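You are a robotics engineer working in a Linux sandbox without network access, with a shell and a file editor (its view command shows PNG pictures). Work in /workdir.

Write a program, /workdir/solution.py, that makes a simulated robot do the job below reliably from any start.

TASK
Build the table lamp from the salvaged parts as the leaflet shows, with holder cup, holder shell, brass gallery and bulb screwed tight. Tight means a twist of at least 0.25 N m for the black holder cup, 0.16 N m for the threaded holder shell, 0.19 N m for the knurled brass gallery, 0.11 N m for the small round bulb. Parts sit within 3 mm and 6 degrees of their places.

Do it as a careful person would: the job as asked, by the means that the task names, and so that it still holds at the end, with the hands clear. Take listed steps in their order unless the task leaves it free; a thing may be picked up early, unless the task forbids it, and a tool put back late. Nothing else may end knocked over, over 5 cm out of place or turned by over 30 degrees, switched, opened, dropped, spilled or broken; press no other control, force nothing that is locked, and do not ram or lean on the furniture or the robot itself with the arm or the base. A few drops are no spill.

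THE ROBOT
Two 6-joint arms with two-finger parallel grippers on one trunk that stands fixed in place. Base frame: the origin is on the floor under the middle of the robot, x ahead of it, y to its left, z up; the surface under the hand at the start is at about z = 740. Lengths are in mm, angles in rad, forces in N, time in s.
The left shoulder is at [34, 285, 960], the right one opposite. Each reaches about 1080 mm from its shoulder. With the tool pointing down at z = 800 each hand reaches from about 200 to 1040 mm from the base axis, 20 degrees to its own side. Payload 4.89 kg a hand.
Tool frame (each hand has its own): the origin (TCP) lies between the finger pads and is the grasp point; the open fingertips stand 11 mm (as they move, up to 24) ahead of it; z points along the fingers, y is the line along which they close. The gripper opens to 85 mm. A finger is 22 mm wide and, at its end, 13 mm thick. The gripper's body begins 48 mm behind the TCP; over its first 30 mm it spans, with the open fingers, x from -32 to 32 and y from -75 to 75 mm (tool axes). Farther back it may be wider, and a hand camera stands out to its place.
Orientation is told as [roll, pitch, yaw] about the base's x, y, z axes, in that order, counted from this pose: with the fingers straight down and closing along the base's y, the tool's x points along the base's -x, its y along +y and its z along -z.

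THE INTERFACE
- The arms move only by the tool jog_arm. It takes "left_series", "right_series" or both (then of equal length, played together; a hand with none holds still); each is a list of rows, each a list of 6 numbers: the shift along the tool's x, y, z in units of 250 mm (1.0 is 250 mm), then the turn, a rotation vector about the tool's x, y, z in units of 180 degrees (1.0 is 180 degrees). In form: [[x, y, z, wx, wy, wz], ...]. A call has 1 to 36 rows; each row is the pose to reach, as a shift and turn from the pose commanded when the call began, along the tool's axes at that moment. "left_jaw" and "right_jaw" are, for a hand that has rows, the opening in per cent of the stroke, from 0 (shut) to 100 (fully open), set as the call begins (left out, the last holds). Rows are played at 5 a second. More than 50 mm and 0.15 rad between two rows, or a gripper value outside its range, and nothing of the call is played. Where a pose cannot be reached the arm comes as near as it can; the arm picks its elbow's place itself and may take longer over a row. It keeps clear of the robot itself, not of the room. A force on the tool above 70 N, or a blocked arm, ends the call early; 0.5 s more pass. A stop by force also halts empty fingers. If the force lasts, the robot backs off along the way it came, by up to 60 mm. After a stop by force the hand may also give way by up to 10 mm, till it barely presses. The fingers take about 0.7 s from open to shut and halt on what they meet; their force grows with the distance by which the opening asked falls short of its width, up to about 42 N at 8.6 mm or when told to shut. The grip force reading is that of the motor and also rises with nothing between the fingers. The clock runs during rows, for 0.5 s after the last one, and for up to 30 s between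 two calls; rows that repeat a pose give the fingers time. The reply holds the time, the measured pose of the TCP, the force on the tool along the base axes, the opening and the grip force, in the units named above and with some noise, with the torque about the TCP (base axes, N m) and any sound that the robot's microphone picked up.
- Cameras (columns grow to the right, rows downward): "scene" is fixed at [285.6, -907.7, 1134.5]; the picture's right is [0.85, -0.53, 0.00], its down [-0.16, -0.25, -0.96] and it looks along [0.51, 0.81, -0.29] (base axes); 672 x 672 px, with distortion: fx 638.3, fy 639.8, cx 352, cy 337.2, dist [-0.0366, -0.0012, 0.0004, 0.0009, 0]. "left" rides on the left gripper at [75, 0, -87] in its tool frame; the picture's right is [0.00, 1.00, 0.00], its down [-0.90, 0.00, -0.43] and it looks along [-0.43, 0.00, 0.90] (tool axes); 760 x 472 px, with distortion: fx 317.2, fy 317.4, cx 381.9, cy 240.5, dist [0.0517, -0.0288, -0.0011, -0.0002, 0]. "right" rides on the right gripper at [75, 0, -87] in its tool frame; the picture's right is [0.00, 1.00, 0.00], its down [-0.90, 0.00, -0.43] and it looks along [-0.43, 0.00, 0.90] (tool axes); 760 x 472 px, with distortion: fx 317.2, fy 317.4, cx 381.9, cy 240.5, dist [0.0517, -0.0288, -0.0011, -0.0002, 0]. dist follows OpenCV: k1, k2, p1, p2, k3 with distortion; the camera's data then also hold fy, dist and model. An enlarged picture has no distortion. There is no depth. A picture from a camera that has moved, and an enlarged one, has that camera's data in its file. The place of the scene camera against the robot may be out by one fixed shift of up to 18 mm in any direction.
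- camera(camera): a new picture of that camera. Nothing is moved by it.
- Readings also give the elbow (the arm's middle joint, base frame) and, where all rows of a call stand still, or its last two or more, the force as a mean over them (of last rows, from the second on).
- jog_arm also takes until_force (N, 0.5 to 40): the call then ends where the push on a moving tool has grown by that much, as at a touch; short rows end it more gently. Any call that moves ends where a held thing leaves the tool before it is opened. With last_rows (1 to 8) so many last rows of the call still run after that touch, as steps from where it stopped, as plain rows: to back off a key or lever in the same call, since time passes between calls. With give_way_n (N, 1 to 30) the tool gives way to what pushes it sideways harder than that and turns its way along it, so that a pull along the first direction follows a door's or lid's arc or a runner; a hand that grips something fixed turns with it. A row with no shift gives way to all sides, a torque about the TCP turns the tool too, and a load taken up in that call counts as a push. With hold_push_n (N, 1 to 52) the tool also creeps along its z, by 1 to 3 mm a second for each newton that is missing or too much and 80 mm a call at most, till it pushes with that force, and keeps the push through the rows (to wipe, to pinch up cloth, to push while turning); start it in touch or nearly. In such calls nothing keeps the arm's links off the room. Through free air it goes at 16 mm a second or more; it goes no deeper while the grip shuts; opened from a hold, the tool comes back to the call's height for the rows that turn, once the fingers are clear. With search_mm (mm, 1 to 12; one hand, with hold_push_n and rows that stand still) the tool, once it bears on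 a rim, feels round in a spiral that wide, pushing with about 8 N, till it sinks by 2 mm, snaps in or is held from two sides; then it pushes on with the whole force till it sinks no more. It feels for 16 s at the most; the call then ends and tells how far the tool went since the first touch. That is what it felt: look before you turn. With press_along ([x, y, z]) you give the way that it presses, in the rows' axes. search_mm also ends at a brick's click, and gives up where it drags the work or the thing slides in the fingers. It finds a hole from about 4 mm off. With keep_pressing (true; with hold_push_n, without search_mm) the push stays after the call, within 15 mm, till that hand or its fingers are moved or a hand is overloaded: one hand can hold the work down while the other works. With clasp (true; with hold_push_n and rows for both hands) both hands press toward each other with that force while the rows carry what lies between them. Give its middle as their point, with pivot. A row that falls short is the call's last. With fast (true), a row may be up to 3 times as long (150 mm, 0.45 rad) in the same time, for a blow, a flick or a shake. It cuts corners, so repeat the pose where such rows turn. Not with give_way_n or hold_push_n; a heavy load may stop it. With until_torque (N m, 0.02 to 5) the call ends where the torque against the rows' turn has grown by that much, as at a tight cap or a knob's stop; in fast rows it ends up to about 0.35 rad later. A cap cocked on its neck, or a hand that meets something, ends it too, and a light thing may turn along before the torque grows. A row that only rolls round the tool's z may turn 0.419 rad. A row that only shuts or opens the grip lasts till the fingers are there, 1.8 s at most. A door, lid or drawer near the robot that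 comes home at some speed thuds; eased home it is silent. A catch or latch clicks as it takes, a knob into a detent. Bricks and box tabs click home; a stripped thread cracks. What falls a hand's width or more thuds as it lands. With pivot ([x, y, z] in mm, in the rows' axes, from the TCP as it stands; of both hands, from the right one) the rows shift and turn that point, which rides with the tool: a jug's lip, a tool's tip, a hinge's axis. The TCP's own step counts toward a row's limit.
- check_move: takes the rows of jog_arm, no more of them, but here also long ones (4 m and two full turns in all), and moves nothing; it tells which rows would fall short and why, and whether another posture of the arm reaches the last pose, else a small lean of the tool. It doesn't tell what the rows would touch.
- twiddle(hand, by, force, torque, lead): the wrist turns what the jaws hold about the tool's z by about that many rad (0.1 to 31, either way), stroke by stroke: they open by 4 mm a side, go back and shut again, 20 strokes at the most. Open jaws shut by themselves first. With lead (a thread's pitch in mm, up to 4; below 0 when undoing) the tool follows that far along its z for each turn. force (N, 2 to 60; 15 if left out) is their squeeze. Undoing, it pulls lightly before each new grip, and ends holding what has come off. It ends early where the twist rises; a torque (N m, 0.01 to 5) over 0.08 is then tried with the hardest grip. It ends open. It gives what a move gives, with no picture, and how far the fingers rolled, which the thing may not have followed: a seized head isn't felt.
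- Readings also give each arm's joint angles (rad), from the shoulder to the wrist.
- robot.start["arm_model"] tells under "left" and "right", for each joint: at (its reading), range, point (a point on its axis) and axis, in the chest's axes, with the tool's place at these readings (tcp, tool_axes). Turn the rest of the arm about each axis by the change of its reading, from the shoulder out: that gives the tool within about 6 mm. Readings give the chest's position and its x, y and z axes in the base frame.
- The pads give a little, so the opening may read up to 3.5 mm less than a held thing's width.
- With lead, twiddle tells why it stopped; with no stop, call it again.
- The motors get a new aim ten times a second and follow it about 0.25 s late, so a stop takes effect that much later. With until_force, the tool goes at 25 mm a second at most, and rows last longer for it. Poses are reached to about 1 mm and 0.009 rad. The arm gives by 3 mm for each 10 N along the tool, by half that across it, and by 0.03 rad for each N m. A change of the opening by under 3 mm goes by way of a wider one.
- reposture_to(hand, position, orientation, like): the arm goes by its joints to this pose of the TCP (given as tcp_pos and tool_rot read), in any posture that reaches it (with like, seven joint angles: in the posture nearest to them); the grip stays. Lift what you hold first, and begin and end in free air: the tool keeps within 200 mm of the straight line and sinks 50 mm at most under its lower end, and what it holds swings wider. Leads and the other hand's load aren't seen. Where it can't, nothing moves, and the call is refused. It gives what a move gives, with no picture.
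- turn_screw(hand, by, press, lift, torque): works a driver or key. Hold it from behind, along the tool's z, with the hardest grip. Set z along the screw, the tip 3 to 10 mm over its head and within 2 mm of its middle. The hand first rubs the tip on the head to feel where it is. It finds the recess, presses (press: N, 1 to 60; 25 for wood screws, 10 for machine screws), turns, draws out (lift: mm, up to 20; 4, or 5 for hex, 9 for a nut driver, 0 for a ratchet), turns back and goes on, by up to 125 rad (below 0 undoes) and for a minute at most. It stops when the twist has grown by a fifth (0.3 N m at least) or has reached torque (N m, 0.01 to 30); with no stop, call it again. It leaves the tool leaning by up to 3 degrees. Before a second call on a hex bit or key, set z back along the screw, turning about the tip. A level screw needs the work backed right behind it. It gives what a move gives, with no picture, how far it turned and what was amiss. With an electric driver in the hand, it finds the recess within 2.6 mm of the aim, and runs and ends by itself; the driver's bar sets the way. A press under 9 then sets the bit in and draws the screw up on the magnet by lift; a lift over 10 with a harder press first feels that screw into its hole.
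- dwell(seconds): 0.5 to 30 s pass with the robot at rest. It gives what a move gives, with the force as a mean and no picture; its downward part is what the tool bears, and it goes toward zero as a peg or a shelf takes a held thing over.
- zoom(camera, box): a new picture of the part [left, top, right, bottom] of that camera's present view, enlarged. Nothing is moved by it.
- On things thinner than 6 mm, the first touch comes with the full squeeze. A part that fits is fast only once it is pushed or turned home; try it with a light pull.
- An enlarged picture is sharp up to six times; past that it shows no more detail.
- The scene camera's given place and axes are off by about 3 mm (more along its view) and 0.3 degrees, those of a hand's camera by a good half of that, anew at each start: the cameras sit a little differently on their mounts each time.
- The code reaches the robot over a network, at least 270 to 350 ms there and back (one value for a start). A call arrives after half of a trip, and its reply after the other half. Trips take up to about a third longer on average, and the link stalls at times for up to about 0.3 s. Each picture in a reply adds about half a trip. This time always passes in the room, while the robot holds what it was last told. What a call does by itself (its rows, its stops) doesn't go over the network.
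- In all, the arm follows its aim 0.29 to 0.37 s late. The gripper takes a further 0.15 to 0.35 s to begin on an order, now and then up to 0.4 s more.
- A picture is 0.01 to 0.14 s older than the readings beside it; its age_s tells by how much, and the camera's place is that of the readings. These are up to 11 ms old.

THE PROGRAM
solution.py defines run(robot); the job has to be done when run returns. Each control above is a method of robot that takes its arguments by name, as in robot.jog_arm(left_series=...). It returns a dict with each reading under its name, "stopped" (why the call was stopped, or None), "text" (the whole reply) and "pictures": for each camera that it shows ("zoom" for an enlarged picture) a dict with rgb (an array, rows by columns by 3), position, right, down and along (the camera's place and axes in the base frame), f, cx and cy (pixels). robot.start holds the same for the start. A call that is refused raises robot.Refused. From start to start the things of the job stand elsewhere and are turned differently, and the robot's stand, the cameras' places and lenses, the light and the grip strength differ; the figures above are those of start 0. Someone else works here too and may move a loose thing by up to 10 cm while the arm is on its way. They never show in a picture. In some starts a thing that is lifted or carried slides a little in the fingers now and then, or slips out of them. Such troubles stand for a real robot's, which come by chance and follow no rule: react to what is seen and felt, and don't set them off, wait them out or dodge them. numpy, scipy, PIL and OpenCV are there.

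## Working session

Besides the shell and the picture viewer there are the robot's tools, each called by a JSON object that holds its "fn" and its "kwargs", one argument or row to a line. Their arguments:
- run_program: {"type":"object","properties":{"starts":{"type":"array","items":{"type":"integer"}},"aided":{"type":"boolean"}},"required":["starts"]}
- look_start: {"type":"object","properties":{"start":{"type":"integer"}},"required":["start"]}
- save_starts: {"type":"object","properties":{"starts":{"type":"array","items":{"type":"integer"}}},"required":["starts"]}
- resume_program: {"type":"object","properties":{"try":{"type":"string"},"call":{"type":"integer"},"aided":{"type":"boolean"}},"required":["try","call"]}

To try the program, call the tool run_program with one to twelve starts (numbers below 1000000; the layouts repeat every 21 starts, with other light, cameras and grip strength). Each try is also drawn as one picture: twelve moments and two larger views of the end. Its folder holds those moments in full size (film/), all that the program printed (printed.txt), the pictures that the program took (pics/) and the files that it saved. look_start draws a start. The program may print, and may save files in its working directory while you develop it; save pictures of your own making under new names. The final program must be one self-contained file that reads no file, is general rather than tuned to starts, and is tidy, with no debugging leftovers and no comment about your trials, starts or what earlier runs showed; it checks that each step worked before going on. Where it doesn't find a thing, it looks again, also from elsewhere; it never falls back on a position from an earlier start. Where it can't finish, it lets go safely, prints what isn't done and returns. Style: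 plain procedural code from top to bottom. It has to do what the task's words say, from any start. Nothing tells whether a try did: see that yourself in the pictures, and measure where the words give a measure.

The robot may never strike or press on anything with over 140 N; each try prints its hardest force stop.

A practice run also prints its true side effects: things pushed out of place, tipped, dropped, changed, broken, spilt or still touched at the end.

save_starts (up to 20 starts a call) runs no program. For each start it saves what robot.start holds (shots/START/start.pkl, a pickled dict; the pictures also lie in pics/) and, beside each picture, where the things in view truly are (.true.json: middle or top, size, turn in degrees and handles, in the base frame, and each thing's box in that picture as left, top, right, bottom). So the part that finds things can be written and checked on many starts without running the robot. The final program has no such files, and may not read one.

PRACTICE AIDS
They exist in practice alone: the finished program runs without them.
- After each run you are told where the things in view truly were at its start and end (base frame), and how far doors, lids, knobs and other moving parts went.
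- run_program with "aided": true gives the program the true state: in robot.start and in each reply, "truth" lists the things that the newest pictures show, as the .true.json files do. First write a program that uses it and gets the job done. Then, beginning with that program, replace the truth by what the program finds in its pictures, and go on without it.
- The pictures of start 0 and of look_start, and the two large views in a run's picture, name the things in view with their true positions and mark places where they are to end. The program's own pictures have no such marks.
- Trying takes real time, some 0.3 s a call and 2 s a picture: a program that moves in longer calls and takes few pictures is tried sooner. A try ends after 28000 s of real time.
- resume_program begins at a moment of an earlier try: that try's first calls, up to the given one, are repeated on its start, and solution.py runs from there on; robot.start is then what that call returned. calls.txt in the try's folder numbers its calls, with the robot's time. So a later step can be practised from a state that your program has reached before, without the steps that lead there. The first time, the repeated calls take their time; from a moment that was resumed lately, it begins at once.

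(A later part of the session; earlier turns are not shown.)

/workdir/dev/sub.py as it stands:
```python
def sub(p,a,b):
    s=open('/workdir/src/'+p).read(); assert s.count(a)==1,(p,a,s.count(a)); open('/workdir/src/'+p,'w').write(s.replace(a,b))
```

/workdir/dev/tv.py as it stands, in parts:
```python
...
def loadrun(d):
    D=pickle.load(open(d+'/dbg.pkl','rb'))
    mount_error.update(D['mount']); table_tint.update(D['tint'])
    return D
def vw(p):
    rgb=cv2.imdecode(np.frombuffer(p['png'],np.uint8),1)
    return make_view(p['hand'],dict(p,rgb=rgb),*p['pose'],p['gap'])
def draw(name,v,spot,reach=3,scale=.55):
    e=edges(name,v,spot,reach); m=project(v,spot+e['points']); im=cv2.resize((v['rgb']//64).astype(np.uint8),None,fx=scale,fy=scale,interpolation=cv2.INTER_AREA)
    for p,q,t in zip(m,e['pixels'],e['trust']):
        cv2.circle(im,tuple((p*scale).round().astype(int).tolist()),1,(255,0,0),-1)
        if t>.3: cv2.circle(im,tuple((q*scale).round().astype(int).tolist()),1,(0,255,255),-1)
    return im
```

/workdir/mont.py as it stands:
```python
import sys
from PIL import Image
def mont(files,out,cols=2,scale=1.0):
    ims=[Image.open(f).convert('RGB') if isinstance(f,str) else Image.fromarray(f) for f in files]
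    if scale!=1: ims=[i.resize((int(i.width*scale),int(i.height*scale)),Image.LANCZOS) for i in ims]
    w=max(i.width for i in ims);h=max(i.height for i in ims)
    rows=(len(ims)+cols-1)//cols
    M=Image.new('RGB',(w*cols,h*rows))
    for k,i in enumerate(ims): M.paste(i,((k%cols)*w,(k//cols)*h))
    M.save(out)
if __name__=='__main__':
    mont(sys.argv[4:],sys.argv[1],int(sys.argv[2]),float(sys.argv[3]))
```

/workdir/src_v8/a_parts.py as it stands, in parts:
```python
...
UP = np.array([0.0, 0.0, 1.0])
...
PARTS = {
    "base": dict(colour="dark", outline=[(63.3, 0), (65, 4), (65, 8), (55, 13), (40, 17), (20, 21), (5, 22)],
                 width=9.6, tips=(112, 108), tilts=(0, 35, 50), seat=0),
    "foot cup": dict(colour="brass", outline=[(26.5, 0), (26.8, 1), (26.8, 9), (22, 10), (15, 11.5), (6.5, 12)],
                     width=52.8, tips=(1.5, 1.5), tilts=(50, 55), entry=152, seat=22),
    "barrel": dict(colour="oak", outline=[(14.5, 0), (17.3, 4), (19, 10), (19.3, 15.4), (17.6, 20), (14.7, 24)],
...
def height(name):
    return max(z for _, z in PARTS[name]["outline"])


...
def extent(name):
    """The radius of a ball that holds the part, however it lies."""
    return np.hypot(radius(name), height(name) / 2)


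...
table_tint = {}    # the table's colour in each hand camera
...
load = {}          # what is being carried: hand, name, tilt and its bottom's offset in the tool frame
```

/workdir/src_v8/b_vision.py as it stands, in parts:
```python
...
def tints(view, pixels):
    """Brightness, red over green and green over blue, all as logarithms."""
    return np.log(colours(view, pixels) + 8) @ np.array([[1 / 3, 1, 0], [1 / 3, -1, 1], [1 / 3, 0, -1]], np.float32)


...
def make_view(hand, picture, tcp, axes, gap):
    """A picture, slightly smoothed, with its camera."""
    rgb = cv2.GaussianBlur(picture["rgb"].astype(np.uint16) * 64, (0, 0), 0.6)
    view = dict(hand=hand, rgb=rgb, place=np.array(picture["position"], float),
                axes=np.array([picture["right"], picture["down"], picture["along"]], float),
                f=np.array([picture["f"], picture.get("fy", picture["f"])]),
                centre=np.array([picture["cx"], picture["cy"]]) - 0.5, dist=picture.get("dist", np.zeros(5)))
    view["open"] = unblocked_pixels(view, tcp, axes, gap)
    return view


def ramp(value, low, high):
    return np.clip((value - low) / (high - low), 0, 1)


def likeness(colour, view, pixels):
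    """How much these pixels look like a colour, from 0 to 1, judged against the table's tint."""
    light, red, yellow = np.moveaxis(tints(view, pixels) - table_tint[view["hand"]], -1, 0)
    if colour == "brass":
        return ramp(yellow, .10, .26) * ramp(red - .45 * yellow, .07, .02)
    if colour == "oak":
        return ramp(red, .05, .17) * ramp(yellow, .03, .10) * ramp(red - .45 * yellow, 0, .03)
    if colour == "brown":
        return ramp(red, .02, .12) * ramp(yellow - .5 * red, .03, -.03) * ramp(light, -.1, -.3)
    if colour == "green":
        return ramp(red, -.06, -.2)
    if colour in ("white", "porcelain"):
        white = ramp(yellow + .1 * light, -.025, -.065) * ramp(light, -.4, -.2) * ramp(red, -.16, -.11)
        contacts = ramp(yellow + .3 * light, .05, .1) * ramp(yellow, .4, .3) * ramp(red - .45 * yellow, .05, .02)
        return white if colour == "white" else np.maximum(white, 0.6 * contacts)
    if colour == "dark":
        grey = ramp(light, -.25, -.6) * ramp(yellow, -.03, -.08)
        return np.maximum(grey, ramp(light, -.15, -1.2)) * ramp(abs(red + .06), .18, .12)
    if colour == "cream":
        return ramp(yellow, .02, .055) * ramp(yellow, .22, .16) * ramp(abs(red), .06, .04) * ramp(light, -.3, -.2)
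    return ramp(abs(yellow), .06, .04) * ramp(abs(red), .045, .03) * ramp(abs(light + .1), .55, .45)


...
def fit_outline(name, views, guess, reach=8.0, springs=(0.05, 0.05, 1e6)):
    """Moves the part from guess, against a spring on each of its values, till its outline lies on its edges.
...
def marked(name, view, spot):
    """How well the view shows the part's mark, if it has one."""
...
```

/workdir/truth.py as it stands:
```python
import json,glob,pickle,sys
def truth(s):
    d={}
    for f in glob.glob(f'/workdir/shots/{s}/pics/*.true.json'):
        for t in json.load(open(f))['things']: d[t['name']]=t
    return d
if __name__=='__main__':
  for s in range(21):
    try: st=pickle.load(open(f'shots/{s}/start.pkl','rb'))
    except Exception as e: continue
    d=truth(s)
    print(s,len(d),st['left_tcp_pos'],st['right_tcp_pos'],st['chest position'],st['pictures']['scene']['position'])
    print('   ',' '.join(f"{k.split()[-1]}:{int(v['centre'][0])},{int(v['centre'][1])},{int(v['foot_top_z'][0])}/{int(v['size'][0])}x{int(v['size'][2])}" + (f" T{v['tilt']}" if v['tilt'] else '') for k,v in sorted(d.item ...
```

```bash
cd /workdir/dev; cat > t19.py <<'EOF'
from tv import *
import os, tv
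old=likeness
def mk(f):
    def lk(colour,view,pixels):
        if colour!='dark': return old(colour,view,pixels)
        light, red, yellow = np.moveaxis(tints(view, pixels) - table_tint[view["hand"]], -1, 0)
        return f(light,red,yellow)
    return lk
VAR={'old':old,
 'hue2':mk(lambda l,r,y: ramp(l,-.15,-.45)*ramp(y+r,-.04,-.14)*ramp(abs(r+.06),.18,.12)),
 'mix':mk(lambda l,r,y: np.maximum(ramp(l,-.2,-.5)*ramp(y+r,-.04,-.14),.35*ramp(l,-.15,-1.2))*ramp(abs(r+.06),.18,.12)),
 'mix2':mk(lambda l,r,y: np.maximum(ramp(l,-.2,-.5)*ramp(y+r,-.04,-.14),ramp(l,-1.0,-1.7))*ramp(abs(r+.06),.18,.12)),
}
runs=sorted(glob.glob('../runs/*/dbg.pkl'))[int(sys.argv[1])::2]
rng=np.random.default_rng(0); out=[]
for d in runs:
    d=os.path.dirname(d); D=loadrun(d)
    for k,p in enumerate(D['pics']):
      if not p['ctx']: continue
      c=p['ctx'][-1]
      for name in ('holder cup','shell','base'):
        if name not in p['T'] or p['T'][name][1]>1: continue
        T=p['T'][name][0]; kind=None
        if c[0]=='pick_up' and c[-1]==name and name in p['spots'] and np.linalg.norm(p['spots'][name]-T)<6: kind='hover' if p['f']<330 else 'near'; kw=dict(reach=6)
        if c[0]=='measure_load' and p['load'].get('name')==name and name!='base': kind='load'; kw=dict(reach=5,springs=(.05,.05,.05) if p['load']['tilt'] else (3,3,.05))
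        if c[0]=='seen_on_lamp' and c[-1]==name and T[2]>850 and D['pics'][k-1]['ctx'][-1:]!=[c]: kind='lamp'; kw=dict(reach=4,springs=(30,30,.02))
        if not kind: continue
        v=vw(p); g=T+np.r_[rng.normal(0,1 if kind in('hover','near') else 0,2),0]; row=[d[8:],k,(name,kind)]
        for n,f in VAR.items():
            tv.likeness=f; s,sh=fit_outline(name,[v],g,**kw); row.append((*(s-T),sh))
        out.append(row)
pickle.dump((list(VAR),out),open('/tmp/t18_%s.pkl'%sys.argv[1],'wb'))
EOF
cat > t19b.py <<'EOF'
import pickle,numpy as np
N,O=pickle.load(open('/tmp/t18_0.pkl','rb')); O+=pickle.load(open('/tmp/t18_1.pkl','rb'))[1]
for kind in sorted({r[2] for r in O}):
  o=[r for r in O if r[2]==kind]; E=np.array([r[3:] for r in o]); print(kind,len(o))
  for k,n in enumerate(N):
    e=np.linalg.norm(E[:,k,:3],axis=1); print('   ',n,np.round(np.percentile(e,[50,90,98,100]),2),'share',np.round(np.percentile(E[:,k,3],[0,2,10,50]),2))
EOF
export OMP_NUM_THREADS=1; time (python3 t19.py 0 & python3 t19.py 1; wait); python3 t19b.py
```

```text
('base', 'hover') 71
    old [0.93 1.43 1.64 1.74] share [0.3  0.41 0.5  0.77]
    hue2 [0.93 1.37 1.75 1.86] share [0.37 0.46 0.59 0.9 ]
    mix [0.95 1.42 1.76 1.9 ] share [0.37 0.44 0.59 0.89]
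    mix2 [0.94 1.31 1.73 1.88] share [0.37 0.44 0.59 0.89]
('base', 'near') 72
    old [0.92 1.44 1.95 2.63] share [0.39 0.4  0.46 0.75]
    hue2 [0.87 1.43 1.82 2.22] share [0.51 0.52 0.55 0.88]
    mix [0.86 1.35 1.81 2.19] share [0.52 0.53 0.56 0.88]
    mix2 [0.89 1.4  1.82 2.21] share [0.51 0.52 0.54 0.87]
('holder cup', 'hover') 59
    old [0.66 1.21 1.51 1.76] share [0.93 0.93 0.95 0.97]
    hue2 [0.76 1.37 1.86 2.71] share [0.48 0.58 0.69 0.84]
    mix [0.7  1.3  1.61 1.64] share [0.57 0.59 0.68 0.81]
    mix2 [0.68 1.22 1.42 1.83] share [0.69 0.71 0.81 0.88]
('holder cup', 'lamp') 43
    old [0.59 1.2  1.69 2.09] share [0.59 0.75 0.83 0.95]
    hue2 [0.56 1.15 1.36 1.79] share [0.42 0.47 0.61 0.71]
    mix [0.54 1.18 1.65 2.  ] share [0.54 0.67 0.79 0.85]
    mix2 [0.58 1.16 1.39 1.76] share [0.47 0.6  0.64 0.76]
('holder cup', 'load') 43
    old [1.07 1.7  2.06 2.19] share [0.89 0.89 0.9  0.96]
    hue2 [0.85 1.48 1.83 1.86] share [0.5  0.55 0.57 0.69]
    mix [0.89 1.6  1.76 1.93] share [0.64 0.68 0.71 0.76]
    mix2 [0.93 1.48 1.88 2.07] share [0.53 0.55 0.58 0.7 ]
('holder cup', 'near') 59
    old [0.73 1.31 1.62 1.97] share [0.84 0.84 0.86 0.89]
    hue2 [0.71 1.56 1.83 2.16] share [0.71 0.72 0.73 0.76]
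    mix [0.72 1.42 1.73 2.18] share [0.71 0.71 0.72 0.75]
    mix2 [0.71 1.55 1.84 2.15] share [0.72 0.72 0.73 0.79]
('shell', 'hover') 57
    old [0.68 1.34 1.85 2.36] share [0.83 0.83 0.91 0.99]
    hue2 [0.71 1.46 2.19 3.03] share [0.45 0.51 0.6  0.76]
    mix [0.69 1.4  2.28 2.93] share [0.55 0.57 0.66 0.8 ]
    mix2 [0.69 1.39 2.1  2.97] share [0.63 0.68 0.81 0.92]
('shell', 'lamp') 39
    old [0.44 1.13 2.43 4.29] share [0.39 0.47 0.6  0.66]
    hue2 [0.5  1.16 2.28 3.74] share [0.36 0.39 0.56 0.65]
    mix [0.46 1.1  1.81 1.82] share [0.39 0.46 0.59 0.66]
    mix2 [0.46 1.11 1.82 1.83] share [0.39 0.45 0.58 0.65]
('shell', 'load') 39
    old [0.8  1.39 1.75 2.35] share [0.73 0.74 0.81 0.89]
    hue2 [0.74 1.32 1.71 2.35] share [0.62 0.63 0.66 0.83]
    mix [0.75 1.33 1.72 2.34] share [0.65 0.66 0.72 0.84]
    mix2 [0.75 1.33 1.73 2.36] share [0.63 0.64 0.67 0.83]
('shell', 'near') 57
    old [0.74 1.26 1.94 2.4 ] share [0.59 0.79 0.88 0.97]
    hue2 [0.78 1.38 2.11 2.48] share [0.8  0.8  0.82 0.91]
    mix [0.78 1.39 2.14 2.56] share [0.8  0.8  0.82 0.9 ]
    mix2 [0.78 1.38 2.1  2.46] share [0.8  0.8  0.82 0.91]
real	0m20.989s
user	0m40.864s
sys	0m0.659s
```

```bash
cd /workdir && grep -n "lower_onto_lamp ()  {hand [a-z]*, name gallery" -A12 runs/034_start63007/log.txt | cut -c1-210; python3 - <<'EOF'
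import glob,re,collections,numpy as np
R=collections.defaultdict(list)
for f in sorted(glob.glob('runs/*/log.txt')):
    if f<'runs/013': continue
    L=open(f).read().split('\n'); cur=None
    for l in L:
        m=re.search(r'> lower_onto_lamp \(\)  \{hand \w+, name ([a-z ]+), tilt (\S+),',l)
        if m: cur=[m[1],float(m[2]),None,None,0,f[5:-8]]; continue
        if cur:
            if re.search(r'#\d+ [lr] ',l): cur[4]+=1
            m=re.search(r'T %s \[(.*?)\] tilt (\d+)'%cur[0],l)
            if m: cur[2]=float(m[1].split()[2])-740; cur[3]=int(m[2])
            if '< seen_on_lamp' in l or 'EXC' in l or '> screw_tight' in l or '> fetch' in l:
                if cur[2] is not None: R[cur[0],cur[1]>0].append(cur[2:])
                cur=None
for k in sorted(R):
    if k[0] in('gallery','shell','holder cup','bulb','insert','shade'): print(k,dict(sorted(collections.Counter((int(r[0]),r[1]) for r in R[k]).items())))
EOF
```

```text
857: 977.8    > lower_onto_lamp ()  {hand left, name gallery, tilt 35.00, offset [-12.   -1.1  21. ]}
858- 979.8         #443 l 5 until_force=4 [830.5 105.  959.8 130.   35.2] F [-0.8  0.  -0.4] Tz -0.03 gap 58.1  
859- 979.8           T gallery [832. 103. 935.] tilt 2 yaw -4.0  inhand [-6.5  0.1 13.5]
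860- 981.6         #444 l 5 until_force=6 give_way_n=2 [830.  105.5 948.1 129.9  35.2] F [-0.2  0.7  0.7] Tz 0.02 gap 58.1 ose now lies on the row's line, as far along as the tool got 
861- 981.6           T gallery [831. 104. 925.] tilt 0 yaw -4.0  inhand [-7.2  0.2 13.4]
862- 981.6    < lower_onto_lamp True
863- 981.6    > let_go (left, gallery, 950.60)  
864- 983.9         #445 l 1 left_jaw=81.65 [830.  105.5 948.1 129.9  35.2] F [-0.6  0.1  0. ] Tz 0.0 gap 70.0  
865- 985.5         #446 l 3  [814.1 124.5 984.5 129.9  35.3] F [-0.4 -0.9  0. ] Tz 0.01 gap 70.0  
866- 986.7         #447 l 1  [813.  125.5 984.6 130.   35.3] F [-0.2  1.1  0.2] Tz -0.01 gap 70.0  
867- 986.7  > seen_on_lamp (gallery)  
868- 990.8       #448 l 15 left_jaw=100.0 [ 790.    49.2 1099.3   60.2  -30.3] F [-0.3  0.4 -0.9] Tz -0.03 gap 85.1  
869- 992.2       #449 l 1 until_force=8 [ 799.9   45.5 1100.5   59.7  -29.8] F [-0.4  0.2 -0.8] Tz 0.01 gap 85.1  
('bulb', False) {(188, 0): 28}
('bulb', True) {(188, 0): 10}
('gallery', False) {(185, 0): 30, (185, 1): 1}
('gallery', True) {(185, 0): 8}
('holder cup', False) {(146, 0): 36, (147, 0): 1}
('holder cup', True) {(146, 0): 6}
('insert', False) {(152, 0): 32}
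('insert', True) {(152, 0): 8}
('shade', False) {(188, 0): 13, (188, 1): 2, (189, 0): 7}
('shade', True) {(188, 0): 5, (188, 1): 1, (189, 0): 8, (189, 1): 1, (190, 0): 1}
('shell', False) {(169, 0): 20, (170, 0): 3, (170, 1): 3}
('shell', True) {(169, 0): 8, (170, 0): 4, (170, 1): 1}
```

```bash
cd /workdir && python3 - <<'EOF'
exec(open('dev/sub.py').read())
sub('a_parts.py','"base": dict(colour="dark", outline','"base": dict(colour="iron", outline')
sub('b_vision.py','''    if colour == "dark":
''','''    if colour == "iron":
        return ramp(light, -.15, -.45) * ramp(yellow + red, -.04, -.14) * ramp(abs(red + .06), .18, .12)
    if colour == "dark":
''')
EOF
cd dev; cat > t20.py <<'EOF'
from tv import *
import os, collections
R=collections.defaultdict(list); worst=[]
for d in sorted(glob.glob('../runs/*/dbg.pkl')):
    d=os.path.dirname(d); D=loadrun(d)
    for k,p in enumerate(D['pics']):
        if not p['ctx'] or p['ctx'][-1][0]!='seen_on_lamp' or 'base' not in p['spots']: continue
        name=p['ctx'][-1][1]; part=PARTS[name]; bottom=p['spots']['base']+UP*part['rest' if 'turns' in part else 'seat']
        A=np.array([p['right'],p['down'],p['along']]); x=A@(bottom+UP*height(name)/2-p['position']); u=x[:2]/x[2]*p['f']+[p['cx'],p['cy']]
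        if np.linalg.norm(u-[380,236])>60 or abs(236/p['f']*x[2]-extent(name)-15)>8: continue
        if name not in p['T']: continue
        on=np.linalg.norm(p['T'][name][0]-bottom)<7
        v=vw(p); s,sh=fit_outline(name,[v],bottom,reach=4,springs=(30,30,.02)); s2,sh2=fit_outline(name,[v],bottom,reach=4,springs=(3,3,.02))
        R[name,on].append((s[2]-bottom[2],sh,s2[2]-bottom[2],sh2,marked(name,v,bottom)))
        if name=='barrel' and on: worst.append((sh-abs(s[2]-bottom[2])*.1,draw(name,v,p['T'][name][0],4,.5)))
for (n,on),r in sorted(R.items(),key=lambda x:(not x[0][1],list(PARTS).index(x[0][0]))):
    r=np.array(r); P=lambda c:np.round(np.percentile(r[:,c],[0,10,50,90,100]),2)
    print(n,on,len(r),'dz',P(0),'share',P(1),'| weak dz',P(2),'share',P(3)[[0,1,4]],'mark',P(4)[[0,1,4]])
worst.sort(key=lambda w:w[0]); mont([w[1] for w in worst[:8]],'../pics/barrel.png',4)
EOF
python3 t20.py
```

```text
Traceback (most recent call last):
  File "/workdir/dev/t20.py", line 8, in <module>
    name=p['ctx'][-1][1]; part=PARTS[name]; bottom=p['spots']['base']+UP*part['rest' if 'turns' in part else 'seat']
                               ~~~~~^^^^^^
KeyError: 'left'
```

View /workdir/pics/barrel.png

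```text
The path /workdir/pics/barrel.png does not exist. Please provide a valid path.
```

```bash
cd /workdir/dev; sed -i "s/name=p\['ctx'\]\[-1\]\[1\]/name=p['ctx'][-1][-1]/" t20.py; python3 t20.py
```

```text
foot cup True 52 dz [-2.27 -1.86 -0.49  0.56  1.46] share [0.63 0.81 0.87 0.92 0.94] | weak dz [-1.75 -1.39 -0.31  0.34  1.1 ] share [0.81 0.82 0.95] mark [0. 0. 0.]
barrel True 56 dz [-3.3  -2.59 -0.97  0.68  1.64] share [0.31 0.63 0.73 0.79 0.87] | weak dz [-2.98 -2.32 -0.57  0.94  1.98] share [0.67 0.71 0.88] mark [0. 0. 0.]
reel True 44 dz [-1.48 -0.95  0.56  1.55  1.87] share [0.54 0.69 0.91 0.94 0.95] | weak dz [-1.28 -0.87  0.49  1.19  1.35] share [0.72 0.78 0.95] mark [0. 0. 0.]
disc True 44 dz [-1.63 -0.72  0.14  1.18  1.65] share [0.78 0.87 0.92 0.94 0.95] | weak dz [-1.53 -0.52  0.04  0.92  1.42] share [0.79 0.87 0.96] mark [0. 0. 0.]
ball True 44 dz [-1.76 -0.93 -0.2   0.58  0.89] share [0.79 0.86 0.9  0.92 0.92] | weak dz [-1.48 -0.85 -0.17  0.53  0.73] share [0.87 0.9  0.92] mark [0. 0. 0.]
sleeve True 46 dz [-6.67 -0.9  -0.06  1.1   1.52] share [0.49 0.71 0.85 0.87 0.87] | weak dz [-6.3  -0.8  -0.1   0.94  1.23] share [0.7  0.85 0.87] mark [0. 0. 0.]
holder cup True 43 dz [-1.28 -0.89 -0.36  0.43  1.45] share [0.8  0.93 0.95 0.98 0.98] | weak dz [-1.02 -0.69 -0.12  0.5   1.38] share [0.8  0.94 0.99] mark [0. 0. 0.]
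insert True 49 dz [-4.23 -1.1  -0.48  0.51  1.32] share [0.28 0.33 0.51 0.54 0.57] | weak dz [-6.29 -3.67 -0.51  0.42  1.29] share [0.28 0.3  0.57] mark [0.78 1.   1.  ]
shell True 39 dz [-5.1  -0.79 -0.26  0.31  0.65] share [0.49 0.61 0.66 0.69 0.71] | weak dz [-4.92 -0.57 -0.15  0.43  0.7 ] share [0.51 0.65 0.72] mark [0.84 0.89 1.  ]
gallery True 39 dz [-1.75 -1.08 -0.52  0.41  0.85] share [0.86 0.96 0.98 0.99 1.  ] | weak dz [-1.59 -1.01 -0.53  0.01  0.66] share [0.97 0.98 1.  ] mark [0. 0. 0.]
bulb True 37 dz [-2.63 -2.18 -1.52 -0.76  0.95] share [0.33 0.65 0.85 0.88 0.9 ] | weak dz [-2.34 -1.96 -1.38 -0.68  0.86] share [0.35 0.67 0.89] mark [0.65 0.75 0.94]
shade True 38 dz [-1.44 -1.25 -0.39  0.48  1.93] share [0.58 0.8  0.96 0.98 0.99] | weak dz [-1.28 -0.86 -0.41  0.36  1.14] share [0.84 0.89 1.  ] mark [0. 0. 0.]
foot cup False 9 dz [0. 0. 0. 0. 0.] share [0. 0. 0. 0. 0.] | weak dz [0. 0. 0. 0. 0.] share [0. 0. 0.] mark [0. 0. 0.]
barrel False 15 dz [-4.19 -1.34  0.    0.08  8.36] share [0.   0.   0.   0.   0.04] | weak dz [-4.32 -1.15  0.    0.    8.27] share [0.   0.   0.04] mark [0. 0. 0.]
reel False 3 dz [-6.21 -4.97  0.    7.04  8.8 ] share [0.   0.   0.01 0.02 0.02] | weak dz [-6.11 -4.89  0.    7.19  8.98] share [0.   0.   0.03] mark [0. 0. 0.]
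disc False 9 dz [-8.12 -8.03 -4.71  0.    0.  ] share [0.   0.   0.1  0.31 0.37] | weak dz [-8.26 -8.07 -4.    0.    0.  ] share [0.   0.   0.37] mark [0. 0. 0.]
ball False 3 dz [-2.14 -1.71  0.    0.    0.  ] share [0. 0. 0. 0. 0.] | weak dz [-2.05 -1.64  0.    0.    0.  ] share [0. 0. 0.] mark [0. 0. 0.]
sleeve False 6 dz [2.79 3.08 4.19 5.35 5.81] share [0.01 0.01 0.03 0.07 0.09] | weak dz [2.77 3.05 4.15 5.92 6.1 ] share [0.01 0.01 0.08] mark [0. 0. 0.]
holder cup False 9 dz [3.35 3.7  4.6  5.93 6.47] share [0.03 0.03 0.04 0.1  0.14] | weak dz [3.34 3.68 4.56 5.91 6.48] share [0.03 0.03 0.14] mark [0. 0. 0.]
insert False 18 dz [-5.57 -3.38 -1.57  7.62  8.44] share [0.   0.01 0.08 0.16 0.27] | weak dz [-5.57 -3.38 -1.63  7.06  8.3 ] share [0.   0.01 0.28] mark [0. 0. 0.]
shell False 51 dz [-19.02 -17.93 -16.77   3.62   5.74] share [0.08 0.13 0.34 0.37 0.4 ] | weak dz [-18.77 -17.6  -16.56   4.26   6.68] share [0.12 0.13 0.4 ] mark [0.13 0.15 0.35]
gallery False 12 dz [0.   0.   0.   3.91 7.19] share [0.   0.   0.   0.03 0.04] | weak dz [0.   0.   0.   3.78 7.1 ] share [0.   0.   0.04] mark [0. 0. 0.]
bulb False 9 dz [-10.17  -7.27   1.02   7.6    8.02] share [0.   0.   0.03 0.12 0.14] | weak dz [-9.56 -7.07  1.02  7.64  7.94] share [0.   0.   0.15] mark [0. 0. 0.]
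shade False 6 dz [-7.2  -6.54 -3.66  0.91  3.09] share [0.01 0.02 0.04 0.15 0.15] | weak dz [-6.44 -6.25 -5.17 -1.48 -1.23] share [0.02 0.02 0.17] mark [0. 0. 0.]
```

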